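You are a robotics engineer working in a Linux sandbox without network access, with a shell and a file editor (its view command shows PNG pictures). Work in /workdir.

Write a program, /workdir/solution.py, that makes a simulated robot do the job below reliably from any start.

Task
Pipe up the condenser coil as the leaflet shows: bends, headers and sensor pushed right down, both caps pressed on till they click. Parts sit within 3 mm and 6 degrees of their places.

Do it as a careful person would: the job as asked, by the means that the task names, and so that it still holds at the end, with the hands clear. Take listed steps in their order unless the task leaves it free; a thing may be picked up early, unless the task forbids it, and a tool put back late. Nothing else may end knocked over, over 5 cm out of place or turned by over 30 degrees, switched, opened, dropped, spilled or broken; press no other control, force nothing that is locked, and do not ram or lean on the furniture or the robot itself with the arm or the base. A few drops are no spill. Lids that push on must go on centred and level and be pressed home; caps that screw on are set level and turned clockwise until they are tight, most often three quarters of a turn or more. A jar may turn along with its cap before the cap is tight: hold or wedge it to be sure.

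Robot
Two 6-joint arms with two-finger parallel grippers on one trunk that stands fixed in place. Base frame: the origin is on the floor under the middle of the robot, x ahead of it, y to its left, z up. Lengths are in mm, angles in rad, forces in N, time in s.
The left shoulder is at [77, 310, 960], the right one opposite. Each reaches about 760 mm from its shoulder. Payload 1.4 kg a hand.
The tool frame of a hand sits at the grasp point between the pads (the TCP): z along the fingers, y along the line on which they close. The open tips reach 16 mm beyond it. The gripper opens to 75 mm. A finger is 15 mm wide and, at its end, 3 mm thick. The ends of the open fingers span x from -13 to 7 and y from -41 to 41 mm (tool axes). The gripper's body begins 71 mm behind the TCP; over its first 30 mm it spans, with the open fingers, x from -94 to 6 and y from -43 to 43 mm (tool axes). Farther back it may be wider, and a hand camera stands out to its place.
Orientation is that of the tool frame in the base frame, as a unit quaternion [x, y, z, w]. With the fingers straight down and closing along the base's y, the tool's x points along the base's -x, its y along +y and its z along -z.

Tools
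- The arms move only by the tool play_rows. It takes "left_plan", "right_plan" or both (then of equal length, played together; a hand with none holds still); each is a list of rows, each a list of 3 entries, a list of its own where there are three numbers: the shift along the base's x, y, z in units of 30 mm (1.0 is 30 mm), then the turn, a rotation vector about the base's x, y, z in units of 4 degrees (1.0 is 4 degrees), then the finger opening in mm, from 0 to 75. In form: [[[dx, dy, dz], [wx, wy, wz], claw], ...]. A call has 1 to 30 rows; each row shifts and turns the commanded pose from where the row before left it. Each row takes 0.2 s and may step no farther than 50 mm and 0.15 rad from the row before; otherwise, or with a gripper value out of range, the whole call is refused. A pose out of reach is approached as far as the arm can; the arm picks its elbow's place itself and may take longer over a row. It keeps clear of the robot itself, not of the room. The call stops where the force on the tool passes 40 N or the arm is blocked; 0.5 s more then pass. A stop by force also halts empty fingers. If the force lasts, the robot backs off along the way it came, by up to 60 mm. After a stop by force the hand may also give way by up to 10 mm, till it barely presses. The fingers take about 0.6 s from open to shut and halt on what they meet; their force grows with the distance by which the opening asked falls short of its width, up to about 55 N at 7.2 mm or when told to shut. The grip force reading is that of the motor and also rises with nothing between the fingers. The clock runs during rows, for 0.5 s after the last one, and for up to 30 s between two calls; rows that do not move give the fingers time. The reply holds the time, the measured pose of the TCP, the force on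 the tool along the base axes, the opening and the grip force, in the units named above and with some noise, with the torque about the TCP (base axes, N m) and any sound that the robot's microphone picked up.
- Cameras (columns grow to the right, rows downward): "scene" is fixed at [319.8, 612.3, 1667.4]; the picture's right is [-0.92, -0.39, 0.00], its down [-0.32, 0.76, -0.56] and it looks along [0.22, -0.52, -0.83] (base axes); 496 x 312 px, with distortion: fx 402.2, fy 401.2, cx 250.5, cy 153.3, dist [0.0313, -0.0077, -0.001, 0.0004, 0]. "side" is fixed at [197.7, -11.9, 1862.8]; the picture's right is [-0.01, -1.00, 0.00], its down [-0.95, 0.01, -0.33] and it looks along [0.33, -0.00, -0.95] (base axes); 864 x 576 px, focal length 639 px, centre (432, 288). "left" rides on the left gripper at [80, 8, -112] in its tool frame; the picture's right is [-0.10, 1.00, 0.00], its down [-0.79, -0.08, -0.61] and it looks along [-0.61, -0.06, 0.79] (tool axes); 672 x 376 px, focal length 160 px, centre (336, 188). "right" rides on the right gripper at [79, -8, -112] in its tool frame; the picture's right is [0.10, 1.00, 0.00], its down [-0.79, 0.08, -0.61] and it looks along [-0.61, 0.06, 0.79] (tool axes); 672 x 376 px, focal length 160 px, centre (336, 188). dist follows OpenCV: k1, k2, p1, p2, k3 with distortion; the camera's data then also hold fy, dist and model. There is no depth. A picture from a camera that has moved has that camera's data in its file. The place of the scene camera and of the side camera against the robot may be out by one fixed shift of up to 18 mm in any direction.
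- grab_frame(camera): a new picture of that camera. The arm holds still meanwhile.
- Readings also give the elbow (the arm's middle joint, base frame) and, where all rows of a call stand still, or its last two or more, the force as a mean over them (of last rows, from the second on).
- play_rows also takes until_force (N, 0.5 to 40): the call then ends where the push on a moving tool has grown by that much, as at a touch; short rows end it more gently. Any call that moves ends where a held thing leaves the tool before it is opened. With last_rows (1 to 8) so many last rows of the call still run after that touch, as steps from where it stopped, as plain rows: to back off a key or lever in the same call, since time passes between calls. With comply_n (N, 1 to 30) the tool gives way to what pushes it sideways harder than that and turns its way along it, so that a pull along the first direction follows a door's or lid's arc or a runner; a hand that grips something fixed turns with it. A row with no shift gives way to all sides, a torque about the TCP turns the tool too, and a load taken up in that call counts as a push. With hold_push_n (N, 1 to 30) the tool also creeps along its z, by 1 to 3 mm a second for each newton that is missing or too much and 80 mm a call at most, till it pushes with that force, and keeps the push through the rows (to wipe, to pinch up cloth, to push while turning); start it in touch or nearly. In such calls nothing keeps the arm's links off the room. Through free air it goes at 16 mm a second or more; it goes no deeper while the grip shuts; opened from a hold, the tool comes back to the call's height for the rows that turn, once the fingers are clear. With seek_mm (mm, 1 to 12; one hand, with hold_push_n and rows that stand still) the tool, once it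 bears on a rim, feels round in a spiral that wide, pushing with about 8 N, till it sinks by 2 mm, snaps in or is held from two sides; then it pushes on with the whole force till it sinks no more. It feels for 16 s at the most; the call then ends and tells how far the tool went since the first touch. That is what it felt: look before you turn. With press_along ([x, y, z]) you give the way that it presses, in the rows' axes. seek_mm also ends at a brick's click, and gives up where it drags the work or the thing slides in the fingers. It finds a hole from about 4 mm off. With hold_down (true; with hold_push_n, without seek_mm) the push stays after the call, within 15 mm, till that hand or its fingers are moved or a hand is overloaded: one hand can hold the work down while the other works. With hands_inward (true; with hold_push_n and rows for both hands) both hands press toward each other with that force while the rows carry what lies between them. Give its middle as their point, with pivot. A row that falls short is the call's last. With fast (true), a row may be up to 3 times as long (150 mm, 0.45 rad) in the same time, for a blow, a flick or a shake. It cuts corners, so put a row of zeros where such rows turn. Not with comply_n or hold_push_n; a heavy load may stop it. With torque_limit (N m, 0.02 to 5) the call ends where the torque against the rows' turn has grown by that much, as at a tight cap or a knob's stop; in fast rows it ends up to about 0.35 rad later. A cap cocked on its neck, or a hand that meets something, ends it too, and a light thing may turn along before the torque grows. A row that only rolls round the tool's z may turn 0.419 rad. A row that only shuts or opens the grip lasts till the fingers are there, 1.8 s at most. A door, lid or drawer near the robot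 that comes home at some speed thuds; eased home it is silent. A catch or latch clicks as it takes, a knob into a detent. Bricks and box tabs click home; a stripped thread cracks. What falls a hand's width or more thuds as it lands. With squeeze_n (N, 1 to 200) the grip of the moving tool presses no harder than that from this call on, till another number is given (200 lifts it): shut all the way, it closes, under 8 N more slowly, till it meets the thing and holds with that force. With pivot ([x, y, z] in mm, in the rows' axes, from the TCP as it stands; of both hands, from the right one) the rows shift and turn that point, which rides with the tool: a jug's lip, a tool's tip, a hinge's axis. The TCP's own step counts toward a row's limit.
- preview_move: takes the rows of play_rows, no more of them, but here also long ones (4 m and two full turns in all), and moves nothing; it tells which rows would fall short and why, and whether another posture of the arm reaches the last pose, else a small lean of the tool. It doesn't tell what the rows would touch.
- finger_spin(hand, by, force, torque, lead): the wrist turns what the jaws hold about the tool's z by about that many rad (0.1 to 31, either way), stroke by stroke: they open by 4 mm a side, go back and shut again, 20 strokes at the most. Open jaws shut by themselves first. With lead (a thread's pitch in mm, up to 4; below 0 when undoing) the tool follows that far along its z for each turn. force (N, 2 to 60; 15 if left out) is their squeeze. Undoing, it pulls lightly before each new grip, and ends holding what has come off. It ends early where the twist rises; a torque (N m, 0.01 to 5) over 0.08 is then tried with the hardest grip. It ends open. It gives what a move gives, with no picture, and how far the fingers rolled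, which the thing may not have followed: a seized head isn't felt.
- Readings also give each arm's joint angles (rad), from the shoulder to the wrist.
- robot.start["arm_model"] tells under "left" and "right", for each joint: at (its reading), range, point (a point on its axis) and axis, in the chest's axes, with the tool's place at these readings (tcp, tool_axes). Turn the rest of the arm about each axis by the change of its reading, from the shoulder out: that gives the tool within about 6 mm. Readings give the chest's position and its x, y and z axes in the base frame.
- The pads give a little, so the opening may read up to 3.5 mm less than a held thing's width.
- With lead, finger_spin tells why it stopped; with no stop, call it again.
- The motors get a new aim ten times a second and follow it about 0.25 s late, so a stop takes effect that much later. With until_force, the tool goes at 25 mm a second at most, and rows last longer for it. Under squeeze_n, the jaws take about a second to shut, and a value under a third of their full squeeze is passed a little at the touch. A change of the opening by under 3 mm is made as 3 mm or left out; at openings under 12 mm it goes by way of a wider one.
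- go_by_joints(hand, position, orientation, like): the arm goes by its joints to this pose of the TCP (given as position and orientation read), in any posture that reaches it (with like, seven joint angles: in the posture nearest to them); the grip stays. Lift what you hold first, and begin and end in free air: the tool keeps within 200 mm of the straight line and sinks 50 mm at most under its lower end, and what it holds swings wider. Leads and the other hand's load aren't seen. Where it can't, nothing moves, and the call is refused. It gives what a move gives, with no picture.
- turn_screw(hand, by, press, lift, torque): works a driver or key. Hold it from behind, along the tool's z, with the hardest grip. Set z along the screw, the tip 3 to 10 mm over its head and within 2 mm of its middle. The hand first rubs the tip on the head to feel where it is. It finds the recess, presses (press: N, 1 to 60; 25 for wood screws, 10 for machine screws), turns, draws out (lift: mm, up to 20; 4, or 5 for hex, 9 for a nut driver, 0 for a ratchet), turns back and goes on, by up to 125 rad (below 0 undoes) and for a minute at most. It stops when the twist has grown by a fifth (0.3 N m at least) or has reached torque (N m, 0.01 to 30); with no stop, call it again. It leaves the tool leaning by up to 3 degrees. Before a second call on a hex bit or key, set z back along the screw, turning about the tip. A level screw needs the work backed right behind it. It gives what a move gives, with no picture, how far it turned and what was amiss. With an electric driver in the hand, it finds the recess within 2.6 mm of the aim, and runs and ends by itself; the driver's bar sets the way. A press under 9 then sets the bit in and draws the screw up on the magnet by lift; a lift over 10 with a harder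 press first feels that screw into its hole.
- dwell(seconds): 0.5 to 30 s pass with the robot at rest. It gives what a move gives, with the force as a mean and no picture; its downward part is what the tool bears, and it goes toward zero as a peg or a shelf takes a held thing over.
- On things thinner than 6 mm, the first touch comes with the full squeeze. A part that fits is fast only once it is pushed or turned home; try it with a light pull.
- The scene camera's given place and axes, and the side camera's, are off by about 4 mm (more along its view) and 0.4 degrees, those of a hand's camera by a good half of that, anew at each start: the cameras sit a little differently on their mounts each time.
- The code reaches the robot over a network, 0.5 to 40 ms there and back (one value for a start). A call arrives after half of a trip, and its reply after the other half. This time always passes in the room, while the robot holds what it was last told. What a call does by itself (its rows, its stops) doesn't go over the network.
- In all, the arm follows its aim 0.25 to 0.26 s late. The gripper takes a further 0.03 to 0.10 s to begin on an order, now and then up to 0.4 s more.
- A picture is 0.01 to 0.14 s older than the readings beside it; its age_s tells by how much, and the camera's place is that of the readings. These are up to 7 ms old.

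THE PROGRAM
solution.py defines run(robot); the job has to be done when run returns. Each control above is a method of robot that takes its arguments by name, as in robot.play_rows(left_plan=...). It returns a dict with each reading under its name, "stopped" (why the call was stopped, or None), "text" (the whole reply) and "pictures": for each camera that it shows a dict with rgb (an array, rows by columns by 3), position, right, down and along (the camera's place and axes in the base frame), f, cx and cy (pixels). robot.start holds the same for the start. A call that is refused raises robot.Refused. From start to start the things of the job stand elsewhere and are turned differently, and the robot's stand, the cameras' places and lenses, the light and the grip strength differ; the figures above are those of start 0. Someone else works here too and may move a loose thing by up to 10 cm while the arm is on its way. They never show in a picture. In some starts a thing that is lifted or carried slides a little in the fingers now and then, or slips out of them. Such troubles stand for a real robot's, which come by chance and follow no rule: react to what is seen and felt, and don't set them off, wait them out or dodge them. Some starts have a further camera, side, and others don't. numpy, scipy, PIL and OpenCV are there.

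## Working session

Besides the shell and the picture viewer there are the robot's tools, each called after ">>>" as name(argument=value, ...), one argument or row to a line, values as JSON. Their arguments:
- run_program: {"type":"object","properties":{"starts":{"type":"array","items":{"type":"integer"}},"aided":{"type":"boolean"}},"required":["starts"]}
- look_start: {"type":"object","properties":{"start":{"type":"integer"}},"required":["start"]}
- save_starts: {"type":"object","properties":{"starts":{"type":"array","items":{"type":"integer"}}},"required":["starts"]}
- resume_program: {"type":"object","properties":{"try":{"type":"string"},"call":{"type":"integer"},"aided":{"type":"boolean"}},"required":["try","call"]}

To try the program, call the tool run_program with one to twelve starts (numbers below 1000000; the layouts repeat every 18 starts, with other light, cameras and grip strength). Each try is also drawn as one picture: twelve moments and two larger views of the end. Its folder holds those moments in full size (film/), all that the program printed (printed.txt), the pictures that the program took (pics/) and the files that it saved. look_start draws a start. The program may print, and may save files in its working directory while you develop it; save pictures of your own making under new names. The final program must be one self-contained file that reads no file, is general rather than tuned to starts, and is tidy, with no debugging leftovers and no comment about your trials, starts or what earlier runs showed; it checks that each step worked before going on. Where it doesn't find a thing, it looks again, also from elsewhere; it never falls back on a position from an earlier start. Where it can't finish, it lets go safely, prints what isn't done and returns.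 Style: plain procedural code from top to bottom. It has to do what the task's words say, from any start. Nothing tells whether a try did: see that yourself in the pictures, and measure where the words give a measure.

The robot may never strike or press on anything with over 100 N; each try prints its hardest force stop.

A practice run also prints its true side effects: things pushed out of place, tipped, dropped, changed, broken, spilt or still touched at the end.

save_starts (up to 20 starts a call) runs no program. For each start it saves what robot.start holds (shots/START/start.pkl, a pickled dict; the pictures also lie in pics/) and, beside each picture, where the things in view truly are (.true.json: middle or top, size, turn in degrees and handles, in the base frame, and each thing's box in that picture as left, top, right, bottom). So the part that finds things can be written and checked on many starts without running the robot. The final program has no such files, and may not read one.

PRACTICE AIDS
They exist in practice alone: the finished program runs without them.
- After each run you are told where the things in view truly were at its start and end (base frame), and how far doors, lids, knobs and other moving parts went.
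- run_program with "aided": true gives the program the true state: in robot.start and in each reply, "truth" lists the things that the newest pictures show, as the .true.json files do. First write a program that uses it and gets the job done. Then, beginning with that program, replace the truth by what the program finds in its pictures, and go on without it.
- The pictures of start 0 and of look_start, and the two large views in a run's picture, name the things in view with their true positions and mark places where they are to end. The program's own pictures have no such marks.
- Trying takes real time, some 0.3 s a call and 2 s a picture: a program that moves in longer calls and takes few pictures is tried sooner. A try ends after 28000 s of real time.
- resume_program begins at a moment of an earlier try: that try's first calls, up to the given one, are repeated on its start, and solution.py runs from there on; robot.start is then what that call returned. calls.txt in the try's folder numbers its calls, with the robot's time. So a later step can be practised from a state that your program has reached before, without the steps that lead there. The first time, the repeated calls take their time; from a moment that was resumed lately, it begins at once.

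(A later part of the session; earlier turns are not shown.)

```bash
cd /workdir; cat p/f_survey.py
```

```text
# ---------------------------------------------------------------- finding the things

STEP = 4.0
NEAR, FAR = np.array([290, -560, TABLE + 4]), np.array([860, 600, 944])  # the corners of the space that is searched
COUNT = {'bend': 10}
TURNS = {'bend': (0, 180), 'inlet header': (0, 180), 'outlet header': (0, 180)}  # the other parts are round
UPRIGHT = {  # how high a part's foot may be, how it may be turned, and how much of its outline has to fit
    'bend': (3, range(0, 180, 10), 0.55),
    'inlet header': (5, range(0, 180, 3), 0.5),
    'outlet header': (5, range(0, 180, 3), 0.5),
    'red cap': (0, [0], 0.65),
    'blue cap': (0, [0], 0.65),
    'sensor': (0, [0], 0.6),
}


def survey_poses(hand, again):
    """Three views of the coil, which show how the arm errs, and three of the table; or other views of the table."""
    (x, y), s = S.coil[:2, 3], SIDE[hand]
    if again:
        return [pointing(350, y / 2 + s * 130, 960, -s * 10, 5), pointing(560, y + s * 250, 960, -s * 20, 30),
                pointing(640, y + s * 410, 930, -s * 20, 35), pointing(480, s * 450, 960, s * 10, 20)]
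    return [pointing(x - 110, y + s * 110, 960, -s * 20, 35), pointing(x - 60, y + s * 90, 950, -s * 15, 45, 80),
            pointing(x - 90, y + s * 60, 950, -s * 20, 45, -70), pointing(490, y / 2 + s * 110, 980, -s * 15, 26),
            pointing(600, y + s * 330, 950, 0, 40), pointing(420, y / 2 + s * 330, 1000, 0, 18)]


def fixed_views():
    """Pictures from the fixed cameras, each placed by how it sees the coil."""
    views = []
    for name in [name for name in ('scene', 'side') if name in S.robot.start['pictures']]:
        v = view(S.robot.grab_frame(camera=name)['pictures'][name])
        A = adjoint(inv(S.coil) @ v.T)
        start = spot_coil(v, S.coil[:3, 3], (18, 18, 0), [yaw_of(S.coil)])
        found = fit([v], COIL, start, A @ spread(6, 6, 8, 0.4, 0.4, 0.4) @ A.T, (2, 1.5, 1.5), standing(), S.coil)
        v.T = S.coil @ inv(found.T) @ v.T
        views.append(v)
    return views


def tour(again=False):
    views = []
    for hand in SIDE:
        use(hand)
        for T in survey_poses(hand, again):
            options = np.array([raised(hand, T, height) for height in (0, 20, 40, 60)])
            travel(hand, options[clearance(relief(), up(-15) @ options, gripper_points(75)).argmax()], 75)
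            views.append(look(hand))
            keep('s', views[-1])
    use(None)
    return views + fixed_views()


def close_views(hand, place, more=()):
    """Pictures of a place from three sides, as near and as unhindered as can be. more are further pieces to keep clear of."""
    views, maps, points = [], relief(), gripper_points(75)
    safe = [np.maximum(heights, grown(height_map(more, 0), gap)) for heights, gap in zip(maps, GAPS)]
    use(hand)
    for side in (-50, 0, 50):
        options = []
        for spot in ((60, 0, 10), (45, 0, 40), (35, 0, 75), (35, 0, 120)):
            poses = np.array([pointing(*place, bearing_of(hand, frame(p=place)) + side + b, tilt) @ frame(p=np.negative(spot))
                              for b in (-16, 0, 16) for tilt in (5, 20, 35, 50)])
            options += zip(fitness(hand, up(-12) @ poses, safe, points) + 50 * in_sight(maps, poses, spot) - spot[2] / 5, poses)
        merit, T = max(options, key=lambda option: option[0])
        if merit > NEVER / 2:
            travel(hand, T, 75)
            views.append(look(hand))
            keep('close', views[-1])
    return views


def colour_volume(views, colours, low, high, step=STEP):
    """For each small cell of a box, how far the views agree that it has each colour, where no known thing is in the way."""
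    x, y = np.meshgrid(np.arange(low[0], high[0], step), np.arange(low[1], high[1], step), indexing='ij')
    heights = np.arange(low[2], high[2], step)
    total = {c: np.zeros((len(heights),) + x.shape, np.float32) for c in colours}
    weight = np.full((len(heights),) + x.shape, 0.3, np.float32)
    for v in views:
        images, free = {c: likeness(v, c) for c in colours}, []
        for coil in (COIL + COIL_BODY, COIL):
            free.append((paint(v, moved(coil, S.coil) + standing(), np.eye(4), [], 1)[0] == 0).astype(np.float32))
            free[-1][[0, -1]] = free[-1][:, [0, -1]] = 0
        free = [cv2.erode(mask, np.ones((5, 5))) for mask in free]
        for k, z in enumerate(heights):
            C = carry(inv(v.T), np.dstack([x, y, np.full(x.shape, z)]))
            uv = pixels(v, C)
            trust = sample(free[int(z > MOUTH + PLATE)], uv) * (C[..., 2] > 20) / (1 + (C[..., 2] / v.f[0] / 2.5) ** 4)
            weight[k] += trust
            for c in colours:
                total[c][k] += trust * sample(images[c], uv)
    x, y = x - S.coil[0, 3], y - S.coil[1, 3]
    weight[:, (x > 115) & (y > -200) & (y < 250) | (x > 190) & (abs(y) < 300)] = np.inf  # the leaflet has these colours too
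    return SimpleNamespace(low=np.array(low), step=step, share={c: np.moveaxis(total[c] / weight, 0, 2) for c in colours})


def skeleton(shape):
    """Weighted, coloured points: along the middle of a shape, and beside it, where that colour should be lacking."""
    marks = []
    for colour, X in shape:
        a, b = X[:len(X) // 2].mean(0), X[len(X) // 2:].mean(0)
        count = int(round(np.linalg.norm(b - a) / 6))
        for t in (np.arange(count) + 0.5) / max(count, 1) if colour not in (GREY, BLACK) else ():
            middle, radius = a + (b - a) * t, np.linalg.norm(X[0] - a)
            marks += [[1, colour, *middle]]
            marks += [[-0.12, colour, *p] for p in ring(middle, radius + 9, (b - a) / np.linalg.norm(b - a), 6)]
    marks = np.array(marks)
    colours = set(marks[:, 1])
    for colour in colours:
        own = marks[:, 1] == colour
        marks[own, 0] /= (marks[own, 0] > 0).sum() * len(colours)
    return marks


def colours_of(kinds):
    return sorted({int(colour) for kind in kinds for colour in skeleton(SHAPES[kind])[:, 1]})


def upright_matches(volume, kind):
    """The places that suit a part standing on the table or in a holder, as (merit, pose)."""
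    (foot, yaws, _), marks, pad = UPRIGHT[kind], skeleton(SHAPES[kind]), 32
    padded = {c: np.pad(np.moveaxis(volume.share[c], 2, 0), ((0, 0), (pad, pad), (pad, pad))) for c in colours_of([kind])}
    nz, nx, ny = np.subtract(padded[marks[0, 1]].shape, (0, 2 * pad, 2 * pad))
    merits = np.zeros((len(yaws), nx, ny), np.float32)
    for merit, yaw in zip(merits, yaws):
        cells = np.round(carry(at(0, 0, TABLE + foot - NEAR[2], yaw), marks[:, 2:]) / STEP).astype(int)
        for (weight, colour), (i, j, k) in zip(marks[:, :2], cells):
            merit += weight * padded[colour][np.clip(k, 0, nz - 1), pad + i:pad + i + nx, pad + j:pad + j + ny]
    best, which = merits.max(0), merits.argmax(0)
    peaks = np.argwhere((best == cv2.dilate(best, np.ones((9, 9)))) & (best > 0.36))
    return [(best[i, j], at(NEAR[0] + i * STEP, NEAR[1] + j * STEP, TABLE + foot, yaws[which[i, j]])) for i, j in peaks]


def tumbled_matches(volume, kind):
    """The same for a part that lies any way round, best first: random poses through likely cells, bred by selection."""
    marks, colour, count = skeleton(SHAPES[kind]), colours_of([kind])[-1], 1200
    seeds = marks[(marks[:, 0] > 0) & (marks[:, 1] == colour), 2:]
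    soft = ndimage.uniform_filter(volume.share[colour], 3)
    peaks = np.argwhere((soft == ndimage.maximum_filter(soft, 7)) & (soft > 0.25))
    found = []
    for peak in sorted(peaks, key=lambda cell: -soft[tuple(cell)])[:10]:
        R = Rotation.from_quat(S.random.normal(size=(count, 4))).as_matrix()
        p = volume.low + peak * volume.step - np.einsum('nij,nj->ni', R, S.random.choice(seeds, count) - middle_of(kind))
        for size in (1, 1, 0.7, 0.5, 0.3, 0.2, 0.1, 0):
            cells = ((marks[:, 2:] - middle_of(kind)) @ R.transpose(0, 2, 1) + p[:, None] - volume.low) / volume.step
            merit = sum(marks[marks[:, 1] == c, 0] @ ndimage.map_coordinates(volume.share[c], cells[:, marks[:, 1] == c].T, order=1)
                        for c in colours_of([kind]))
            keep_on = np.repeat(np.argsort(-merit)[:40], count // 40)
            R = Rotation.from_rotvec(S.random.normal(0, 0.2 * size, (count, 3))).as_matrix() @ R[keep_on]
            p = S.random.normal(0, 3 * size, (count, 3)) + p[keep_on]
        found.append((merit.max(), frame(R[0], p[0] - R[0] @ middle_of(kind))))
    return sorted(found, key=lambda match: -match[0])


def middle_of(kind):
    return np.mean([X.mean(0) for colour, X in SHAPES[kind] if colour not in (GREY, BLACK)], 0)


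def find_fixtures(views):
    """The slate-coloured rack and holders, as rows of small boxes."""
    slate = (colour_volume(views, [SLATE], (*NEAR[:2], BLOCK), (*FAR[:2], BLOCK + 1)).share[SLATE][..., 0] > 0.4).astype(np.uint8)
    slate = cv2.morphologyEx(cv2.morphologyEx(slate, cv2.MORPH_CLOSE, np.ones((3, 3))), cv2.MORPH_OPEN, np.ones((3, 3)))
    count, label = cv2.connectedComponents(slate)
    boxes = []
    for k in range(1, count):
        (x, y), size, yaw = cv2.minAreaRect(np.argwhere(label == k).astype(np.float32) * STEP)
        if size[0] * size[1] > 900:
            xs, ys = (np.linspace(-side / 2, side / 2, int(side / 22) + 2) for side in size)
            tiles = [box(SLATE, (a, b, TABLE), (c, d, BLOCK))[0] for a, c in zip(xs, xs[1:]) for b, d in zip(ys, ys[1:])]
            boxes += moved(tiles, at(NEAR[0] + x, NEAR[1] + y, 0, yaw))
    return boxes


def missing(kind):
    return COUNT.get(kind, 1) - sum(part.kind == kind for part in S.parts)


def new_part(kind, T):
    S.parts.append(SimpleNamespace(kind=kind, shape=SHAPES[kind], T=T, seated=False, done=False))
    return S.parts[-1]


def forget(part):
    S.parts = [other for other in S.parts if other is not part]


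def near_hand(place):
    return 'left' if place[1] > 0 else 'right'


def nearest(views, place, count):
    """Of the views that show a place, those that show it largest."""
    def size(v):
        C = carry(inv(v.T), place)
        inside = C[2] > 0 and (abs(pixels(v, C) - v.c) < v.c - 20).all()
        return inside * v.f[0] / np.linalg.norm(C)

    return sorted(views, key=size, reverse=True)[:count]


def find_upright(views):
    """Find the loose parts that stand upright, the large ones first. Returns those that fit too poorly to be kept."""
    S.parts, doubtful = [part for part in S.parts if part.seated], []
    for kinds in (('inlet header', 'outlet header'), ('bend', 'red cap', 'blue cap', 'sensor')):
        kinds = list(filter(missing, kinds))
        volume = kinds and colour_volume(views, colours_of(kinds), NEAR, (*FAR[:2], 842))
        for kind in kinds:
            for merit, T in sorted(upright_matches(volume, kind), key=lambda match: -match[0]):
                if missing(kind) and all(apart(SHAPES[kind], T, part) > 10 for part in S.parts):
                    new_part(kind, T).merit = merit
    S.fixtures = find_fixtures(views)
    for part in [part for part in S.parts if not part.seated]:
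        f = fit(nearest(views, part.T[:3, 3], 8), part.shape, part.T, resting(part.T, 3, 2, 5), (2, 1.5, 1.5), scenery([part]))
        part.T, part.score = f.T, f.score
        if f.score < UPRIGHT[part.kind][2]:
            note('doubtful', part.kind, part.merit, f.score, f.T[:3, 3])
            forget(part)
            doubtful += [part] if f.score > 0.35 else []
    return doubtful


def levelled(kind, T):
    """The nearest pose in which a part stands or lies flat."""
    above = T[2, :3]
    flat = above * (abs(above) == abs(above).max() if kind in TURNS or abs(above[2]) > 0.7 else [1, 1, 0])
    return T @ frame(p=middle_of(kind)) @ twist(np.r_[0, 0, 0, np.cross(flat / np.linalg.norm(flat), above)]) @ frame(p=-middle_of(kind))


def fit_tumbled(views, kind, place):
    """The best fit of a part that lies any way round near a place, or None."""
    shape, others, reaches, closest = SHAPES[kind], scenery(), (5, 4, 3, 2, 1.5, 1.5), nearest(views, place, 3)
    span = 25 + max(np.linalg.norm(X - middle_of(kind), axis=1).max() for _, X in shape)
    volume = colour_volume(nearest(views, place, 7), colours_of([kind]), np.maximum(place - span, NEAR - 3), place + span, 3)
    starts = [T for _, T in tumbled_matches(volume, kind)[:4]]
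    if not starts:
        return None
    if kind in TURNS:
        starts += [levelled(kind, T) for T in starts]
    else:  # the colours of a short part do not tell which way it points
        turns = [np.eye(3), turn('x', np.pi)] + [turn('z', a) @ turn('x', np.pi / 2) for a in np.radians(range(0, 360, 30))]
        starts = [frame(R, carry(starts[0], middle_of(kind)) - R @ middle_of(kind)) for R in turns]
    best = max((fit(closest, shape, T, spread(4, 4, 4, 10, 10, 10), reaches, others) for T in starts), key=worth)
    T = levelled(kind, best.T)
    flat = fit(closest, shape, T, resting(T, 3, 3, 5), reaches, others)
    note('stray', kind, best.score, best.count, best.T[:3, 3], best.T[2, :3], 'flat', flat.score, flat.count)
    best = flat if 1.15 * worth(flat) > worth(best) else best
    for v in closest: keep('stray', v, Tp=best.T, kind=kind)
    best.T = up(max(TABLE - min(X[:, 2].min() for _, X in moved(shape, best.T)), 0)) @ best.T
    return best


def look_into(views, kind, T):
    """Look closely at where a part may lie, and keep it if it fits well. Returns it in a list if it fits poorly."""
    place = carry(T, middle_of(kind))
    views += close_views(near_hand(place), place, moved(SHAPES[kind], up(10) @ T))
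    f = fit_tumbled(views, kind, place)
    if f and f.score > 0.5 and f.count > 40 and all(apart(SHAPES[kind], f.T, other) > 7 for other in S.parts):
        part = new_part(kind, f.T)
        if f.score < 0.62:
            forget(part)
            return [part]
    return []


def find_stray(views, kind):
    """Look into the places where a missing part may lie, until it is found. Returns the doubtful finds."""
    seen, doubtful = [], []
    for merit, T in tumbled_matches(colour_volume(views, colours_of([kind]), NEAR, FAR), kind):
        place = carry(T, middle_of(kind))
        if missing(kind) and merit > 0.25 and len(seen) < 2 + missing(kind) and all(np.linalg.norm(place - p) > 25 for p in seen):
            note('maybe', kind, merit, place)
            seen.append(place)
            doubtful += look_into(views, kind, T)
    return doubtful


def apart(shape, T, part):
    """The least distance between the middle lines of a shape and of a part."""
    a, b = (carry(pose, marks[marks[:, 0] > 0, 2:]) for pose, marks in ((T, skeleton(shape)), (part.T, skeleton(part.shape))))
    return np.linalg.norm(a[:, None] - b, axis=2).min()


def resting(T, sideways, height, yaw):
    """The doubt, in its own axes, about the pose of something that rests on a level surface."""
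    A = adjoint(frame(T[:3, :3].T))
    return A @ spread(sideways, sideways, height, 0.4, 0.4, yaw) @ A.T


def survey():
    """Find all loose parts afresh; any that are missing are sought from elsewhere and in any pose."""
    views = tour()
    doubtful = find_upright(views)
    if any(map(missing, SHAPES)):
        views += tour(again=True)
        doubtful = find_upright(views)
    note('survey', [(kind, missing(kind)) for kind in SHAPES if missing(kind)], *['%s %.2f %.2f' % (p.kind[:3], p.merit, p.score) for p in S.parts if not p.seated])
    for kind in filter(missing, ('inlet header', 'outlet header', 'bend', 'red cap', 'blue cap', 'sensor')):
        doubtful = find_stray(views, kind) + doubtful
    for part in doubtful:
        if missing(part.kind) and all(apart(part.shape, part.T, other) > 10 for other in S.parts):
            S.parts.append(part)
```

```bash
cd /workdir; cat p/h_work.py
```

```text
# ---------------------------------------------------------------- taking a part and seating it

def part_pose(hand):
    return tool_pose(hand) @ camera_mount(hand) @ S.arms[hand].held.grip


def foot(hand):
    """The foot of the held part, in the tool's axes."""
    return (camera_mount(hand) @ S.arms[hand].held.grip)[:3, 3]


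def holding(hand, T):
    """The tool pose that puts the held part at T."""
    return T @ inv(camera_mount(hand) @ S.arms[hand].held.grip)


def check_hold(hand):
    if S.reading[hand + '_width'] < 6:
        raise Trouble('the part is not in the hand')


def close_in(hand, part, f, g, goal, within):
    """Bring the open fingers to where goal puts them for that grasp, and fit the part again from there."""
    shake = adjoint(g.T) @ spread(0.7, 1.3, 0.7, 0.15, 0.15, 0.15) @ adjoint(g.T).T
    part.T = f.T
    settle(hand, goal, PAD, within, height=within + 0.5)
    v = glance(hand)
    f = fit([v], part.shape, f.T, f.cov + shake, (4, 3, 2, 1.5, 1.5), scenery([part]))
    keep('pre', v, Tp=f.T, kind=part.kind); note('found', f.score, f.count, deg(untwist(inv(part.T) @ f.T)))
    if f.points > 40 and f.score < 0.45:
        raise Trouble('the part is not where it was')
    return f


def pick(option):
    """Look at the part from three heights on the way down to it, and grip it; a little deeper if the grip is poor."""
    hand, part, g = option.hand, option.part, option.grasp
    use(hand)
    travel(hand, raised(hand, part.T @ g.T, 60), g.opening)
    v = glance(hand)
    f = search(v, part.shape, part.T, resting(part.T, 8, 2, 1), (14, 14, 0), others=scenery([part]))
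    keep('pre', v, Tp=f.T, kind=part.kind); note('found', f.score, f.count, deg(untwist(inv(part.T) @ f.T)))
    if f.score < 0.45 or np.linalg.norm((f.T - part.T)[:3, 3]) > 12:
        raise Trouble('the part is not where it was')
    f = close_in(hand, part, f, g, raised(hand, f.T @ g.T, 25), 3)
    for deeper, slack in ((0, 1.85), (1.3, 2.1), (1.3, 3)):
        for _ in range(3):
            f = close_in(hand, part, f, g, up(-g.dip) @ f.T @ g.T @ up(deeper), 1.6)
            aside = carry(inv(tool_pose(hand)) @ up(-g.dip) @ f.T @ g.T @ up(deeper), PAD) - PAD
            note('aside', aside)
            if np.linalg.norm(aside * [1, 0.6, 1]) < 2:
                break
        part.grip = part.gripped = inv(tool_pose(hand) @ frame(p=(0, aside[1], 0)) @ camera_mount(hand)) @ f.T
        width = set_fingers(hand, 0)
        note('grip', width, g.width)
        if -slack < width - g.width < 1.5:
            S.arms[hand].held, part.T, part.seated, part.done = part, None, False, False
            return
        set_fingers(hand, g.opening)
    raise Trouble('the grip missed')


def lift(hand, height):
    """Lift the held part by that height, however much its weight bends the arm."""
    S.arms[hand].settled = 0
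    settle(hand, raised(hand, tool_pose(hand), height), PAD, 15, 3, 10)
    check_hold(hand)


def see_held(hand, needed=True):
    """Correct the arm's place and the grip on the held part from a picture, also where it has slid or swung in the fingers."""
    check_hold(hand)
    part, v, others = S.arms[hand].held, look(hand), scenery()
    T, pads = v.T @ part.gripped, tool_pose(hand) @ frame(p=PAD)
    A = adjoint(inv(T) @ pads)
    firm, loose, far = spread(1, 1, 1, 2, 2, 2), A @ spread(2.5, 1, 2.5, 5, 6, 5) @ A.T, (6, 4, 3, 2, 1.5, 1.5)
    if part.kind in CAPS:  # a header swings easily in the fingers, and shows it well
        f = fit([v], part.shape, v.T @ part.grip, loose, far, others, T)
    else:
        f = fit([v], part.shape, v.T @ part.grip, firm, others=others, expected=T)
    keep('held', v, Tp=f.T, kind=part.kind, gripped=T); note('held', v.anchored, untwist(S.arms[hand].drift)[:3], f.score, f.count, deg(untwist(inv(T) @ f.T)), S.reading[hand + '_width'])
    slid = [(up(-drop) @ T, T) for drop in (-4, 0, 4, 8, 12)]
    swung = [(pads @ frame(turn('y', np.radians(a))) @ inv(pads) @ T,) * 2 for a in range(-75, 76, 15)]
    for guesses, doubt, poor, gain in ((slid, firm, 0.72, 1.25), (slid, loose, 0.55, 1.4), (swung, loose, 0.45, 1.4)):
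        if f.score < poor:
            doubt = doubt + resting(T, 0, 6, 0)
            other = max((fit([v], part.shape, start, doubt, far, others, expected) for start, expected in guesses), key=worth)
            if other.score > 0.6 and worth(other) > max(gain * worth(f), 15):
                f, part.gripped = other, inv(v.T) @ other.T
            keep('slid', v, Tp=other.T, kind=part.kind); note('slid', other.score, other.count, f is other, (other.T - T)[:3, 3], deg(untwist(inv(T) @ other.T))[3:])
    if f.score > 0.3:
        part.grip = inv(v.T) @ f.T
    elif needed:
        raise Trouble('the part is not seen in the hand')


def best_way(hand, seat):
    """The pose in which the held part, as it is gripped, goes best into its seat."""
    targets, maps, width = np.array(seatings(S.arms[hand].held.kind, seat)), relief(), S.reading[hand + '_width']
    merit = fitness(hand, up(6) @ holding(hand, targets), maps, gripper_points(width + 4))
    if merit.max() < NEVER / 2:
        raise Trouble('the grip does not suit the seat')
    merit += np.maximum(fitness(hand, holding(hand, targets), maps, gripper_points(width + CLEAR)), -50)
    return targets[np.argmax(merit - [2 * ASKEW * lean_of(T) for T in targets])]


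def nearest_way(hand, seat):
    """The way round in which the held part is in its seat."""
    return min(ways_round(S.arms[hand].held.kind, seat), key=lambda T: np.linalg.norm(T - part_pose(hand)))


def give(hand, T):
    """How far the foot of a part held at T moves for each newton that pushes it up."""
    q, point = joints_for(hand, holding(hand, T)), foot(hand)
    pushed = q + torques(hand, q, [0, 0, 0.01], point) / STIFFNESS
    return 100 * (carry(forward(hand, pushed), point) - carry(forward(hand, q), point))


def proud(hand, target):
    """How high the held part is above its seat."""
    check_hold(hand)
    return (part_pose(hand) - target)[2, 3]


def half_span(kind):
    """How far a part's legs are from its middle."""
    return 2 * PITCH if kind in CAPS else PITCH / 2 * (kind == 'bend')


def astray(kind, T, target):
    """How far beside its place the worse leg of a part is."""
    legs = [[s * half_span(kind), 0, 0] for s in (1, -1)]
    return np.linalg.norm((carry(T, legs) - carry(target, legs))[:, :2], axis=1).max()


def line_up(hand, T):
    """Bring the held part to T in free air, by eye."""
    kind = S.arms[hand].held.kind
    settle(hand, holding(hand, up(9) @ T), foot(hand), 3, height=6)
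    for count in range(5):
        see_held(hand)
        note('hover', (part_pose(hand) - T)[:3, 3], np.degrees(part_pose(hand)[:2, 2]), astray(kind, part_pose(hand), T))
        if count and astray(kind, part_pose(hand), T) < 1.4 + half_span(kind) / 100:
            break
        settle(hand, holding(hand, T), foot(hand), 1.1, 3)


def wiggle(hand, T, sunk):
    """Press the held part lightly on a rim while circling and twisting it a little, until it sinks that far."""
    twisting = min(140 / max(half_span(S.arms[hand].held.kind), 1), 6)
    for first in range(0, 60, 20):
        way = []
        for k in range(first, first + 20):
            size = min(k / 14, 1)
            shift = at(3 * size * np.cos(k * 0.24), 3 * size * np.sin(k * 0.24), 0, twisting * size * np.sin(k * 0.55))
            q = joints_for(hand, holding(hand, T @ shift))
            way.append(q + torques(hand, q, [0, 0, -1.7], foot(hand)) / STIFFNESS)
        if play(hand, steps(hand, commanded(hand), way[0], 5) + trembling(way, 1.4, 1.4)) or proud(hand, T) < -sunk:
            break


def away(hand, T):
    """The level direction from the hand's camera to a part held at T, along which it is judged least well."""
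    sight = (T - holding(hand, T) @ camera_mount(hand))[:3, 3] * [1, 1, 0]
    return sight / np.linalg.norm(sight)


def hemmed_in(hand):
    """Whether the held part is stopped both ways when it is nudged to and fro, as it is inside a tube but not beside it."""
    T = part_pose(hand)
    for way in (-away(hand, T), away(hand, T)):
        glide(hand, holding(hand, frame(p=8 * way) @ T), 2)
        note('nudged', (part_pose(hand) - T)[:3, 3] @ way, (part_pose(hand) - T)[:3, 3])
        if (part_pose(hand) - T)[:3, 3] @ way > 5:
            return False
    glide(hand, holding(hand, T), 2)
    return True


def insert(hand, target, depth, beyond):
    """Lower the held part into its seat, aiming that far beyond it. Tells whether it is seen to have gone in."""
    skid = give(hand, target) / give(hand, target)[2] * [1, 1, 0]  # on a rim, for each mm that the hand goes on down
    aim = frame(p=beyond * away(hand, target) - 3 * skid) @ target
    note('aim', (aim - target)[:2, 3])
    line_up(hand, up(depth + 7) @ aim)
    for height in (depth - 7, max(depth - 14, -2)):
        glide(hand, holding(hand, up(height) @ aim), 1.5)
        note('sunk', (part_pose(hand) - target)[:3, 3], np.degrees(part_pose(hand)[:2, 2]))
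    if proud(hand, target) > depth - 6:
        wiggle(hand, up(depth - 1) @ target, 5)
        note('wiggled', (part_pose(hand) - target)[:3, 3], np.degrees(part_pose(hand)[:2, 2]))
    if not -6 < proud(hand, target) < depth - 5:
        return False
    glide(hand, holding(hand, up(max(proud(hand, target) - 5, -2)) @ target), 1.5)
    see_held(hand)
    note('centred', (part_pose(hand) - target)[:3, 3], np.degrees(part_pose(hand)[:2, 2]), astray(S.arms[hand].held.kind, part_pose(hand), target))
    return astray(S.arms[hand].held.kind, part_pose(hand), target) < 4.5 and -6 < proud(hand, target) < depth - 5


def push_down(hand, target):
    """Take the held part right down in its seat and hold it straight there."""
    for force in (0, 4, 0):
        if proud(hand, target) < 4 and lean_of(inv(target) @ part_pose(hand)) < 2:
            break
        if force and proud(hand, target) >= 4:
            glide(hand, holding(hand, target), 3, force, foot(hand))
        glide(hand, holding(hand, up(-2) @ target), 2)
        see_held(hand)
        note('pushed', (part_pose(hand) - target)[:3, 3], np.degrees(part_pose(hand)[:2, 2]))


def thrust(hand, target, forces):
    """Lean on the held part as hard as the wrist allows, then give it short thrusts until it is heard to click.

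    This ends at once where the part turns out not to rest on anything.
    """
    T, point = holding(hand, up(proud(hand, target)) @ target), foot(hand)
    rest = joints_for(hand, T)
    yields = torques(hand, rest, [0, 0, -1], point) / STIFFNESS
    steady = min(7, 0.11 / abs(yields[3:]).max())
    base = rest + yields * steady
    stopped = glide(hand, T, 8, steady, point)
    for force in forces:
        if stopped or clicked() or proud(hand, target) < -7:
            break
        way = steps(hand, base, rest + yields * force, 140, 0.4)
        stopped = play(hand, steps(hand, commanded(hand), base, 10)) or play(hand, way + way[-2::-1] + [base], fast=True)
        note('thrust', force, (part_pose(hand) - target)[:3, 3], S.heard)
    glide(hand, holding(hand, up(np.clip(proud(hand, target), -1, 4)) @ target), 8)


def clicked():
    return any('snap' in sound or 'click' in sound for sound in S.heard)


def release(hand, T):
    """Let go of the held part, which is expected at T, and lift the hand clear."""
    arm = S.arms[hand]
    part, arm.held = arm.held, None
    part.T = T
    set_fingers(hand, min(S.reading[hand + '_width'] + CLEAR, 75))
    glide(hand, raised(hand, tool_pose(hand), 30))
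    return part


def resting_place(hand, handy):
    """Where to leave the held part: at one of the handy poses, else upright, else lying so that it can be raised."""
    kind, maps, options = S.arms[hand].held.kind, relief(), []
    points = gripper_points(min(S.reading[hand + '_width'] + CLEAR, 75))
    room = cv2.distanceTransform((maps[0] <= TABLE).astype(np.uint8), cv2.DIST_L2, 3) * CELL
    groups = [(bonus, free_spots(kind, stance)) for bonus, stance in stances(kind, holding(hand, np.eye(4)))]
    for bonus, spots in groups + [(200, np.array(handy))] * bool(handy):
        i, j = ((spots[:, :2, 3] - CORNER) / CELL).astype(int).T
        merit = bonus + fitness(hand, up(0 if bonus else 5) @ holding(hand, spots), maps, points) + np.minimum(room[i, j], 80) / 4
        if not bonus:
            raising = [pointing(*carry(T, HOLDS[kind][0][0]) + [0, 0, 8], np.degrees(np.arctan2(*-T[1::-1, 2])), 35, 180) for T in spots]
            merit += np.maximum(fitness(hand, np.reshape(raising, (-1, 4, 4)), maps, points), -30) - 50
        options += zip(merit - np.linalg.norm(spots[:, :2, 3] - [430, 250 * SIDE[hand]], axis=1) / 50, spots)
    merit, T = max(options, key=lambda option: option[0], default=(NEVER, None))
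    note('rest', merit, T[:3, 3] if options else 0, lean_of(T) if options else 0)
    if merit < NEVER / 2:
        raise Trouble('there is no place to leave the part')
    return T


def stand(hand, handy=()):
    """Leave the held part on the table."""
    see_held(hand, False)
    T, part = resting_place(hand, handy), S.arms[hand].held
    travel(hand, raised(hand, holding(hand, T), 45))
    see_held(hand, False)
    settle(hand, holding(hand, up(12) @ T), foot(hand), 3)
    see_held(hand, False)
    middle = carry(camera_mount(hand) @ part.grip, middle_of(part.kind))
    glide(hand, holding(hand, T), 1.5, min(10 / give(hand, T)[2], 3.5), middle)
    note('stood', (part_pose(hand) - T)[:3, 3], np.degrees(part_pose(hand)[:2, 2]))
    rest = levelled(part.kind, part_pose(hand))
    release(hand, up((T - rest)[2, 3]) @ rest)
    if lean_of(rest) > 9:  # a part that is laid down turns or rolls as it is let go
        forget(part)
        look_into([], part.kind, rest)
        if missing(part.kind):
            raise Trouble('the part is not seen where it was left')


def measure(views, part, target):
    """The best fit of a part that should be in its seat, from the nearest pictures together and from each alone."""
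    near = sorted((v for v in views if v.anchored), key=lambda v: np.linalg.norm((v.T - target)[:3, 3]))[:3] or views[:1]
    others, doubt = scenery([part]), spread(0.8, 0.8, 5, 4, 4, 1.5)
    for group in [near] * (len(near) > 1) + [[v] for v in near]:
        f = fit(group, part.shape, target, doubt, (5, 4, 3, 2, 1.5, 1.5), others)
        keep('free', group[0], Tp=f.T, kind=part.kind); note('seen', part.kind, len(group), group[0].anchored, f.score, f.count, (f.T - target)[:3, 3], np.degrees(f.T[:2, 2]))
        if f.score > 0.55 and f.count > 25:
            return f.T
    return None


def judge(views, job):
    """Measure a job's part. Tells whether it is right down and upright, or None if the pictures do not show that.

    A cap that has clicked is one piece with its header, so that is measured in its place.
    """
    base = job.on or job
    T = measure(views, base.part, base.seat)
    if T is None:
        return None
    good = abs(T - base.seat)[2, 3] < 2.5 and lean_of(T) < (3 if base.kind in CAPS else 8)
    base.part.T = base.seat if good else T
    job.part.T, job.part.done = base.part.T @ inv(base.seat) @ job.seat, good
    job.entered = astray(base.kind, T, base.seat) < 3.5 and (T - base.seat)[2, 3] < base.depth - 5
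    base.part.done = base.part.done and job.entered
    return good


def put(hand, job):
    """Bring the held part over its seat and put it in; a cap until it clicks."""
    S.heard = []
    for beyond in (0, 2, -2, 3.5, -3.5):
        target = best_way(hand, job.seat)
        travel(hand, raised(hand, holding(hand, target), job.depth + 35))
        see_held(hand)
        if insert(hand, target, job.depth, beyond) and (job.kind != 'sensor' or hemmed_in(hand)):
            push_down(hand, target)
            if job.forces:
                thrust(hand, target, job.forces)
            if clicked() or not job.on:
                return
        lift(hand, job.depth + 15 - proud(hand, target))
    raise Trouble('the part does not go home')


def check_seat(hand, job):
    """Judge a job's part from close by, and forget it if it is not seen in its seat."""
    if judge(close_views(hand, (job.on or job).seat[:3, 3] + [0, 0, 30]), job) is None:
        forget(job.part)
        job.part = None


def leave(hand, job):
    """Let go of a part in its seat and check it, from several sides if need be."""
    job.seat = nearest_way(hand, job.seat)
    job.part = release(hand, job.seat)
    job.part.seated = True
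    if not judge([look(hand)], job):
        check_seat(hand, job)
        if not job.part:
            raise Trouble('the part is not seen in its seat')
```

```bash
cd /workdir; cat p/i_rake.py p/k_job.py; cat p/x_dev.py p/x8.py p/x9.py p/x9a.py; cat mk.sh; cat ed.py; cat t17.py
```

```text
# ---------------------------------------------------------------- fetching a cap that is out of reach

STROKE, BEHIND = 24, 25  # how far one stroke draws the cap, and how far behind the cap's middle the leg comes down


def within_reach(cap, T, maps, enough):
    """Whether a cap at T can be taken with some reach and room to spare."""
    hand = near_hand(cap.T[:3, 3])
    poses = at(*T[:3, 3], bearing_of(hand, T)) @ np.array([g.T for g in pinches(range(-45, 46, 15), range(26, 58, 4), 5, 0)])
    return fitness(hand, poses, maps, gripper_points(22 + CLEAR)).max() >= enough


def rake_poses(spot, bearing):
    """Header poses that dip one leg to the table at a spot, with the rest of the header nearer to the robot."""
    return np.array([at(*spot[:2], TABLE + 5.5, bearing + yaw) @ frame(turn('y', np.radians(dip))) @ at(-2 * PITCH, 0, 0, flip)
                     for yaw in range(-50, 51, 10) for dip in (8, 14) for flip in (0, 180)])


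def rake_wish(header, cap):
    """For each hand, how well each grasp of the header suits raking the cap with it."""
    hand, grasps = near_hand(cap.T[:3, 3]), np.array([g.T for g in GRASPS[header.kind]])
    bearing = bearing_of(hand, cap.T)
    spot = carry(at(*cap.T[:3, 3], bearing), (BEHIND, 0, 0))
    merit = np.max([reach_merit(hand, T @ grasps, (0, 30)) for T in rake_poses(spot, bearing)], 0)
    in_view = abs(carry_all(grasps, LENS)[:, 1]) > 50
    by_stub = carry_all(grasps, PAD)[:, 2] > 70
    return {side: np.where(by_stub & (side == hand), merit + 25 * in_view, NEVER) for side in SIDE}


def carry_all(poses, point):
    return poses[:, :3, :3] @ point + poses[:, :3, 3]


def plan_stroke(hand, cap):
    """The header's first pose, relative to the cap's place, and the pull that takes the cap towards a handy spot."""
    maps, with_cap, points, options = relief([cap]), relief(), hand_points(hand), []
    bearing, rim = bearing_of(hand, cap.T), np.vstack([ring((0, 0, 10), r, n=12) for r in (5, 11)])
    for angle in range(-75, 76, 15):
        way = turn('z', np.radians(bearing + angle))[:, 0]
        for length in range(10, 130, 6):
            goal = frame(p=cap.T[:3, 3] - way * length)
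            room = clearance(maps, goal[None], rim)[0]
            if room < 2:
                break
            if within_reach(cap, goal, maps, 42):
                pull = -way * (min(length, STROKE) + BEHIND - 16)
                starts = rake_poses(cap.T[:3, 3] + way * BEHIND, bearing)
                merit = np.min([fitness(hand, frame(p=pull * t) @ holding(hand, starts), maps, points) for t in (0, 0.5, 1)], 0)
                merit -= 0.1 * abs(np.arange(len(starts)) // 4 - 5) * 10
                start = frame(p=-cap.T[:3, 3] * [1, 1, 0]) @ starts[merit.argmax()]
                options.append((merit.max() - 0.3 * length + room, start, pull))
                break
    best = max(options, key=lambda option: option[0], default=(NEVER,))
    return best[1:] if best[0] > NEVER / 2 else None


def far_cap(header):
    """The cap that belongs on this header, if it stands out of reach."""
    for cap in S.parts:
        if cap.kind == CAPS.get(header.kind) and not cap.seated and not within_reach(cap, cap.T, relief([header, cap]), 35):
            return cap
    return None


def follow(hand, cap):
    """Find the cap again near where it is expected. Tells whether it was seen; it must be if it is in plain view."""
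    v = glance(hand)
    f = search(v, cap.shape, cap.T, resting(cap.T, 8, 1.5, 1), (16, 16, 0), others=scenery([cap]) + held_shape(hand, v.T))
    keep('rake', v, Tp=f.T, kind=cap.kind); note('follow', f.score, f.count, f.T[:3, 3], (f.T - cap.T)[:3, 3])
    if f.points > 60 and f.score < 0.3:
        raise Trouble('the cap is not where it was')
    if f.score > 0.5 and f.count > 15:
        cap.T = f.T
    return cap.T is f.T


def rake(hand, cap):
    """Draw a far cap nearer, stroke by stroke, with a leg of the held header."""
    for _ in range(8):
        stroke = None if within_reach(cap, cap.T, relief([cap]), 37) else plan_stroke(hand, cap)
        if stroke is None:
            return
        start, pull = stroke
        note('stroke', cap.T[:2, 3], pull, yaw_of(start))
        travel(hand, raised(hand, holding(hand, at(*cap.T[:2, 3], 0) @ start), 50))
        see_held(hand)
        for height, within in ((30, 3), (22, 1.5)):
            follow(hand, cap)
            settle(hand, holding(hand, at(*cap.T[:2, 3], height) @ start), foot(hand), within)
        T, way = holding(hand, at(*cap.T[:2, 3], 0) @ start), pull / np.linalg.norm(pull)
        glide(hand, T)
        note('down', miss(hand, T, foot(hand)))
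        glide(hand, frame(p=pull) @ T, 2)
        note('pulled', miss(hand, frame(p=pull) @ T, foot(hand)))
        glide(hand, frame(p=pull - 8 * way + [0, 0, 30]) @ T)
        cap.T = frame(p=pull - (BEHIND - 16) * way) @ cap.T
        if not follow(hand, cap):
            travel(hand, raised(hand, tool_pose(hand), 90))
            follow(hand, cap)


# ---------------------------------------------------------------- the job

TRIES = 10


def seat(a, b):
    """Where the foot of a part that joins two mouths belongs."""
    across = MOUTHS[b] - MOUTHS[a]
    return S.coil @ at(*(MOUTHS[a] + MOUTHS[b])[:2] / 2, -12.5, np.degrees(np.arctan2(across[1], across[0])))


def list_jobs():
    """The leaflet's steps, each with the part's seat, how deep it goes in, the thrusts it may need and what it sits on."""
    def job(kind, T, depth=12.5, forces=(), on=None):
        return SimpleNamespace(kind=kind, seat=T, depth=depth, forces=forces, on=on, part=None, entered=False,
                               set_down=False, tries=0)

    in_rows, diagonal = [(1, 2), (5, 6), (9, 10), (13, 14), (17, 18), (21, 22)], [(8, 16), (3, 11), (12, 20), (7, 15)]
    headers = [job('inlet header', seat(0, 4)), job('outlet header', seat(19, 23))]
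    caps = [job(CAPS[on.kind], on.seat @ up(81), 15, (16, 20, 25, 30, 36, 44, 52), on) for on in headers]
    sensor = job('sensor', S.coil @ at(*WELL) @ up(-24), 24, (12,))
    return [job('bend', seat(*pair)) for pair in in_rows + diagonal] + headers + caps + [sensor]


def finished(job):
    return job.part is not None and job.part.done


def free_hand():
    """Lift the working hand clear, and leave what it still holds on the table. Tells whether a part has been lost."""
    hand = S.busy
    for _ in range(2):
        try:
            glide(hand, raised(hand, tool_pose(hand), 40))
            if S.arms[hand].held and S.reading[hand + '_width'] >= 6:
                stand(hand)
            break
        except Trouble as trouble:
            print(trouble)
    lost, S.arms[hand].held = S.arms[hand].held, None
    if lost:
        set_fingers(hand, 75)
        forget(lost)
    return lost is not None


def recover(job):
    """After trouble with a job: free the hand, see whether a lost part has gone into the seat, and find the rest afresh."""
    if S.busy and free_hand() and (clicked() or not job.on):
        job.part = new_part(job.kind, job.seat)
        job.part.seated = True
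        check_seat(S.busy, job)
    elif job.part and not job.part.done and not job.on:
        forget(job.part)
        job.part = None
    survey()


def attempt(job):
    """Take a part for this job and seat it, or bring it to where it can be gripped better."""
    parts = [job.part] if job.part else [part for part in S.parts if part.kind == job.kind and not part.seated]
    parts = [part for part in parts if part.T[2, 3] > MOUTH + PLATE - 10] or parts  # one on the coil may be in the way
    if not parts:
        job.tries += 3
        raise Trouble('the part is not found')
    cap = far_cap(parts[0]) if job.kind in CAPS else None
    option = cap and choose(parts, job, rake_wish(parts[0], cap))
    if not option:
        cap, option = None, choose(parts, job)
    if not option:
        if job.on and far_cap(job.on.part):  # the header has to come off again, to rake the cap nearer
            job.on.part.done = False
        job.tries += 3
        raise Trouble('the part is out of reach')
    say_plan(option)
    hand, in_place, S.heard = option.hand, job.part and job.entered and option.direct and not cap, []
    pick(option)
    job.part, job.set_down = None, not option.direct and bool(option.targets)
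    if in_place:
        see_held(hand)
        push_down(hand, nearest_way(hand, job.seat))
        return leave(hand, job)
    lift(hand, 40)
    if cap:
        rake(hand, cap)
    if not option.direct:
        return stand(hand, option.targets)
    put(hand, job)
    leave(hand, job)


def next_job(jobs):
    """The first step that is not done, can be done now and has not been given up."""
    ready = [job for job in jobs if not finished(job) and job.tries < TRIES and (job.on is None or finished(job.on))]
    return ready[0] if ready else None


def work(jobs):
    while next_job(jobs):
        job = next_job(jobs)
        try:
            if S.upset:
                recover(S.upset)
                S.upset = None
            if not finished(job):
                attempt(job)
        except Trouble as trouble:
            print(f'{job.kind}: {trouble}', S.reading['time'], S.heard)
            S.upset = S.upset or job
        job.tries += 1


def inspect(jobs):
    """Measure all seated parts again from both hands."""
    views = []
    for hand, side in SIDE.items():
        views += close_views(hand, carry(S.coil, (0, 90 * side, 40)))
    for v in views: keep('end', v, anchored=v.anchored)
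    for job in filter(finished, jobs):
        if not any(other.on is job and other.part for other in jobs):
            judge(views, job)


def set_up(robot):
    S.robot, S.reading, S.random = robot, robot.start, np.random.default_rng(0)
    S.arms, S.parts, S.fixtures, S.heard, S.busy, S.upset = {}, [], [], [], None, None
    v = view(robot.start['pictures']['scene'])
    rough = spot_coil(v, np.array([640, 25, MOUTH]), (150, 225, 0), range(-12, 13, 4))
    S.coil = fit([v], COIL, rough, spread(10, 10, 0.1, 0.01, 0.01, 3), (2, 1.5, 1.5)).T
    for hand in SIDE:
        set_up_arm(hand)
    for hand in SIDE:
        travel(hand, rest_pose(hand))


import pickle, time
np.set_printoptions(precision=2, suppress=True, linewidth=200)
LOG=[]
def deg(v): return np.r_[v[:3],np.degrees(v[3:])]
def keep(tag,v,**k):
    LOG.append(dict(tag=tag,T=v.T,rgb=cv2.imencode('.jpg',v.rgb.astype(np.uint8)[...,::-1],[1,97,cv2.IMWRITE_JPEG_SAMPLING_FACTOR,cv2.IMWRITE_JPEG_SAMPLING_FACTOR_444])[1],f=v.f,c=v.c,dist=v.dist,blind=v.blind,coil=S.coil,parts=[(p.kind,p.T) for p in S.parts],time=S.reading['time'],truth=getattr(S,'truth',None),models={h:a.model for h,a in S.arms.items()},fixtures=S.fixtures,**k))
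def dump(): pickle.dump(LOG,open('log.pkl','wb'))
def truth(name,near=None):
    t=[a for a in S.truth if name in a['name']]
    if near is not None: t=[min(t,key=lambda a:np.linalg.norm(np.array(a['centre'])-near))]
    return t
import builtins
def print(*a,**k):
    with open('notes.txt','a') as f: builtins.print(*a,**k,file=f)
    if 'x_quiet' not in globals() or not a[0].startswith((' ','PLAN')): builtins.print(*a,**k)
def note(*a): print('   ',*[round(float(x),2) if isinstance(x,(float,np.floating)) else x for x in a])
def say_plan(o):
    T=o.part.T@o.grasp.T; U=[t@o.grasp.T for t in o.targets] or [T]; pts=gripper_points(o.grasp.opening); k=(fitness(o.hand,np.array(U),relief([o.part]),pts)-(np.array([ASKEW*lean_of(t) for t in o.targets]) if o.targets else 0)).argmax(); U=U[k]
    print('PLAN %.0fs'%S.reading['time'],'' if getattr(o,'direct',1) else 'VIA',o.part.kind,o.hand,round(o.merit),o.part.T[:3,3].round(),'lean',round(lean_of(o.part.T)),'tilt',round((180-lean_of(T))*np.sign(-T[2,0])),'cant',round(np.degrees(np.arcsin(T[2,1]))),o.grasp.width,o.grasp.opening,'margin',margin(o.hand,np.array([T,U])).round(),'gap',clearance(relief(taking=[o.part]),np.array([T,U]),pts),'sight %.1f'%in_sight(relief(taking=[o.part]),T[None],PAD)[0],'ASKEW %.0f'%lean_of(o.targets[k]) if o.targets and lean_of(o.targets[k])>1 else '')
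x_quiet=1
def run(robot):
    jobs=[]
    try:
        grab=robot.grab_frame
        class Wrap:
            def __getattr__(self,n): return getattr(robot,n)
            def grab_frame(self,**k):
                r=grab(**k); S.truth=r.get('truth'); return r
        set_up(Wrap()); jobs=list_jobs(); S.upset=jobs[0]
        work(jobs)
        inspect(jobs)
        work(jobs)
        use(None)
    finally:
        dump(); print('done',''.join(str(int(finished(j))) for j in jobs),S.reading['time'])
x_quiet=1
def drop_test(robot,which,drops):
    global play
    jobs=[]; real=play
    rng=np.random.default_rng(int(abs(sum(robot.start['left_position'])*1000+robot.start['pictures']['scene']['rgb'].sum()))%10**8)
    def fake(hand,joints,opening=None,**o):
        import inspect as I
        names=[f.function for f in I.stack(0)[1:4]]; job=next_job(jobs)
        if S.arms[hand].held and names[:2]==['travel','put'] and getattr(job,'drop',0):
            job.drop-=1; k=int(rng.integers(2,max(3,min(len(joints)-2,14))))
            real(hand,joints[:k]); T=part_pose(hand); real(hand,[joints[k-1]]*2,min(S.reading[hand+'_width']+25,75)); real(hand,[joints[k-1]]*2,0)
            print('DROP',job.kind,k,len(joints),T[:3,3].round(),S.reading['time'])
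            return 'dropped'
        return real(hand,joints,opening,**o)
    play=fake
    try:
        grab=robot.grab_frame
        class Wrap:
            def __getattr__(self,n): return getattr(robot,n)
            def grab_frame(self,**k):
                r=grab(**k); S.truth=r.get('truth'); return r
        set_up(Wrap()); every=list_jobs(); jobs+=[every[k] for k in which]; S.upset=jobs[0]
        for k in drops: every[k].drop=1
        global choose
        base=choose
        def eager(parts,job,wish=None):
            fallen=[p for p in parts if lean_of(p.T)>9]
            return (fallen and base(fallen,job,wish)) or base(parts,job,wish)
        choose=eager
        work(jobs)
        use(None)
    finally:
        dump(); print('done',''.join(str(int(finished(j))) for j in jobs),S.reading['time'])
def run(robot): drop_test(robot,[0,14],[0,14])
#!/bin/sh
cd /workdir/p && cat [a-w]_*.py "$@" > ../solution.py && python3 -m py_compile ../solution.py
s=None; name=None
def edit(f):
    global s,name
    if name: open(name,'w').write(s)
    name=f
    if f: s=open(f).read()
def sub(a,b,new):
    global s
    i=s.index(a); j=s.index(b,i) if b else len(s)
    s=s[:i]+new+s[j:]
def rep(a,b):
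    global s
    assert a in s,a
    s=s.replace(a,b)
from t25 import *
import lg,os
lg.print=lambda *a,**k: builtins.print(*a,**k)
print=builtins.print; FARS={0:'blue cap',3:'blue cap',5:'red cap blue cap',7:'red cap',12:'blue cap',14:'red cap blue cap'}
for s in map(int,sys.argv[1:]):
    jobs=full(s); S.reading['time']=0
    if os.environ.get('BAD'):
        for h in SIDE: S.arms[h].model[3]-=np.radians(4.2); S.arms[h].model[6]-=float(os.environ['BAD'])
    print('==',s,S.coil[:2,3]); t0=time.time()
    for j in jobs:
      for k in range(3):
        parts=[p for p in S.parts if p.kind==j.kind and not p.done]; t=time.time()
        o=None if j.on and j.kind in FARS.get(s,'') else choose(parts,j)
        if not o: j.kind in FARS.get(s,'') or print('NO PLAN',j.kind); parts[0].T=j.seat; parts[0].done=parts[0].seated=True; break
        pts=gripper_points(o.grasp.opening)
        T=o.part.T@o.grasp.T; target=o.targets[(fitness(o.hand,np.array(o.targets)@o.grasp.T,relief([o.part]),pts)-[ASKEW*lean_of(t) for t in o.targets]).argmax()]; U=target@o.grasp.T
        m=margin(o.hand,np.array([T,U])); g=clearance(relief(taking=[o.part]),np.array([T,U]),pts)
        if k or lean_of(target)>1 or not o.direct or m.min()<10 or g.min()<2 or in_sight(relief(taking=[o.part]),T[None],PAD)[0]<.6 or ('header' in j.kind and o.grasp.flaw>10): print(k,'%.0fs'%(time.time()-t),round(o.grasp.flaw),end=' '); say_plan(o)
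        o.part.T=j.seat if o.direct else target; o.part.done=o.part.seated=o.direct; j.set_down=not o.direct
        if o.direct: break
    print('   %.0fs'%(time.time()-t0))
```

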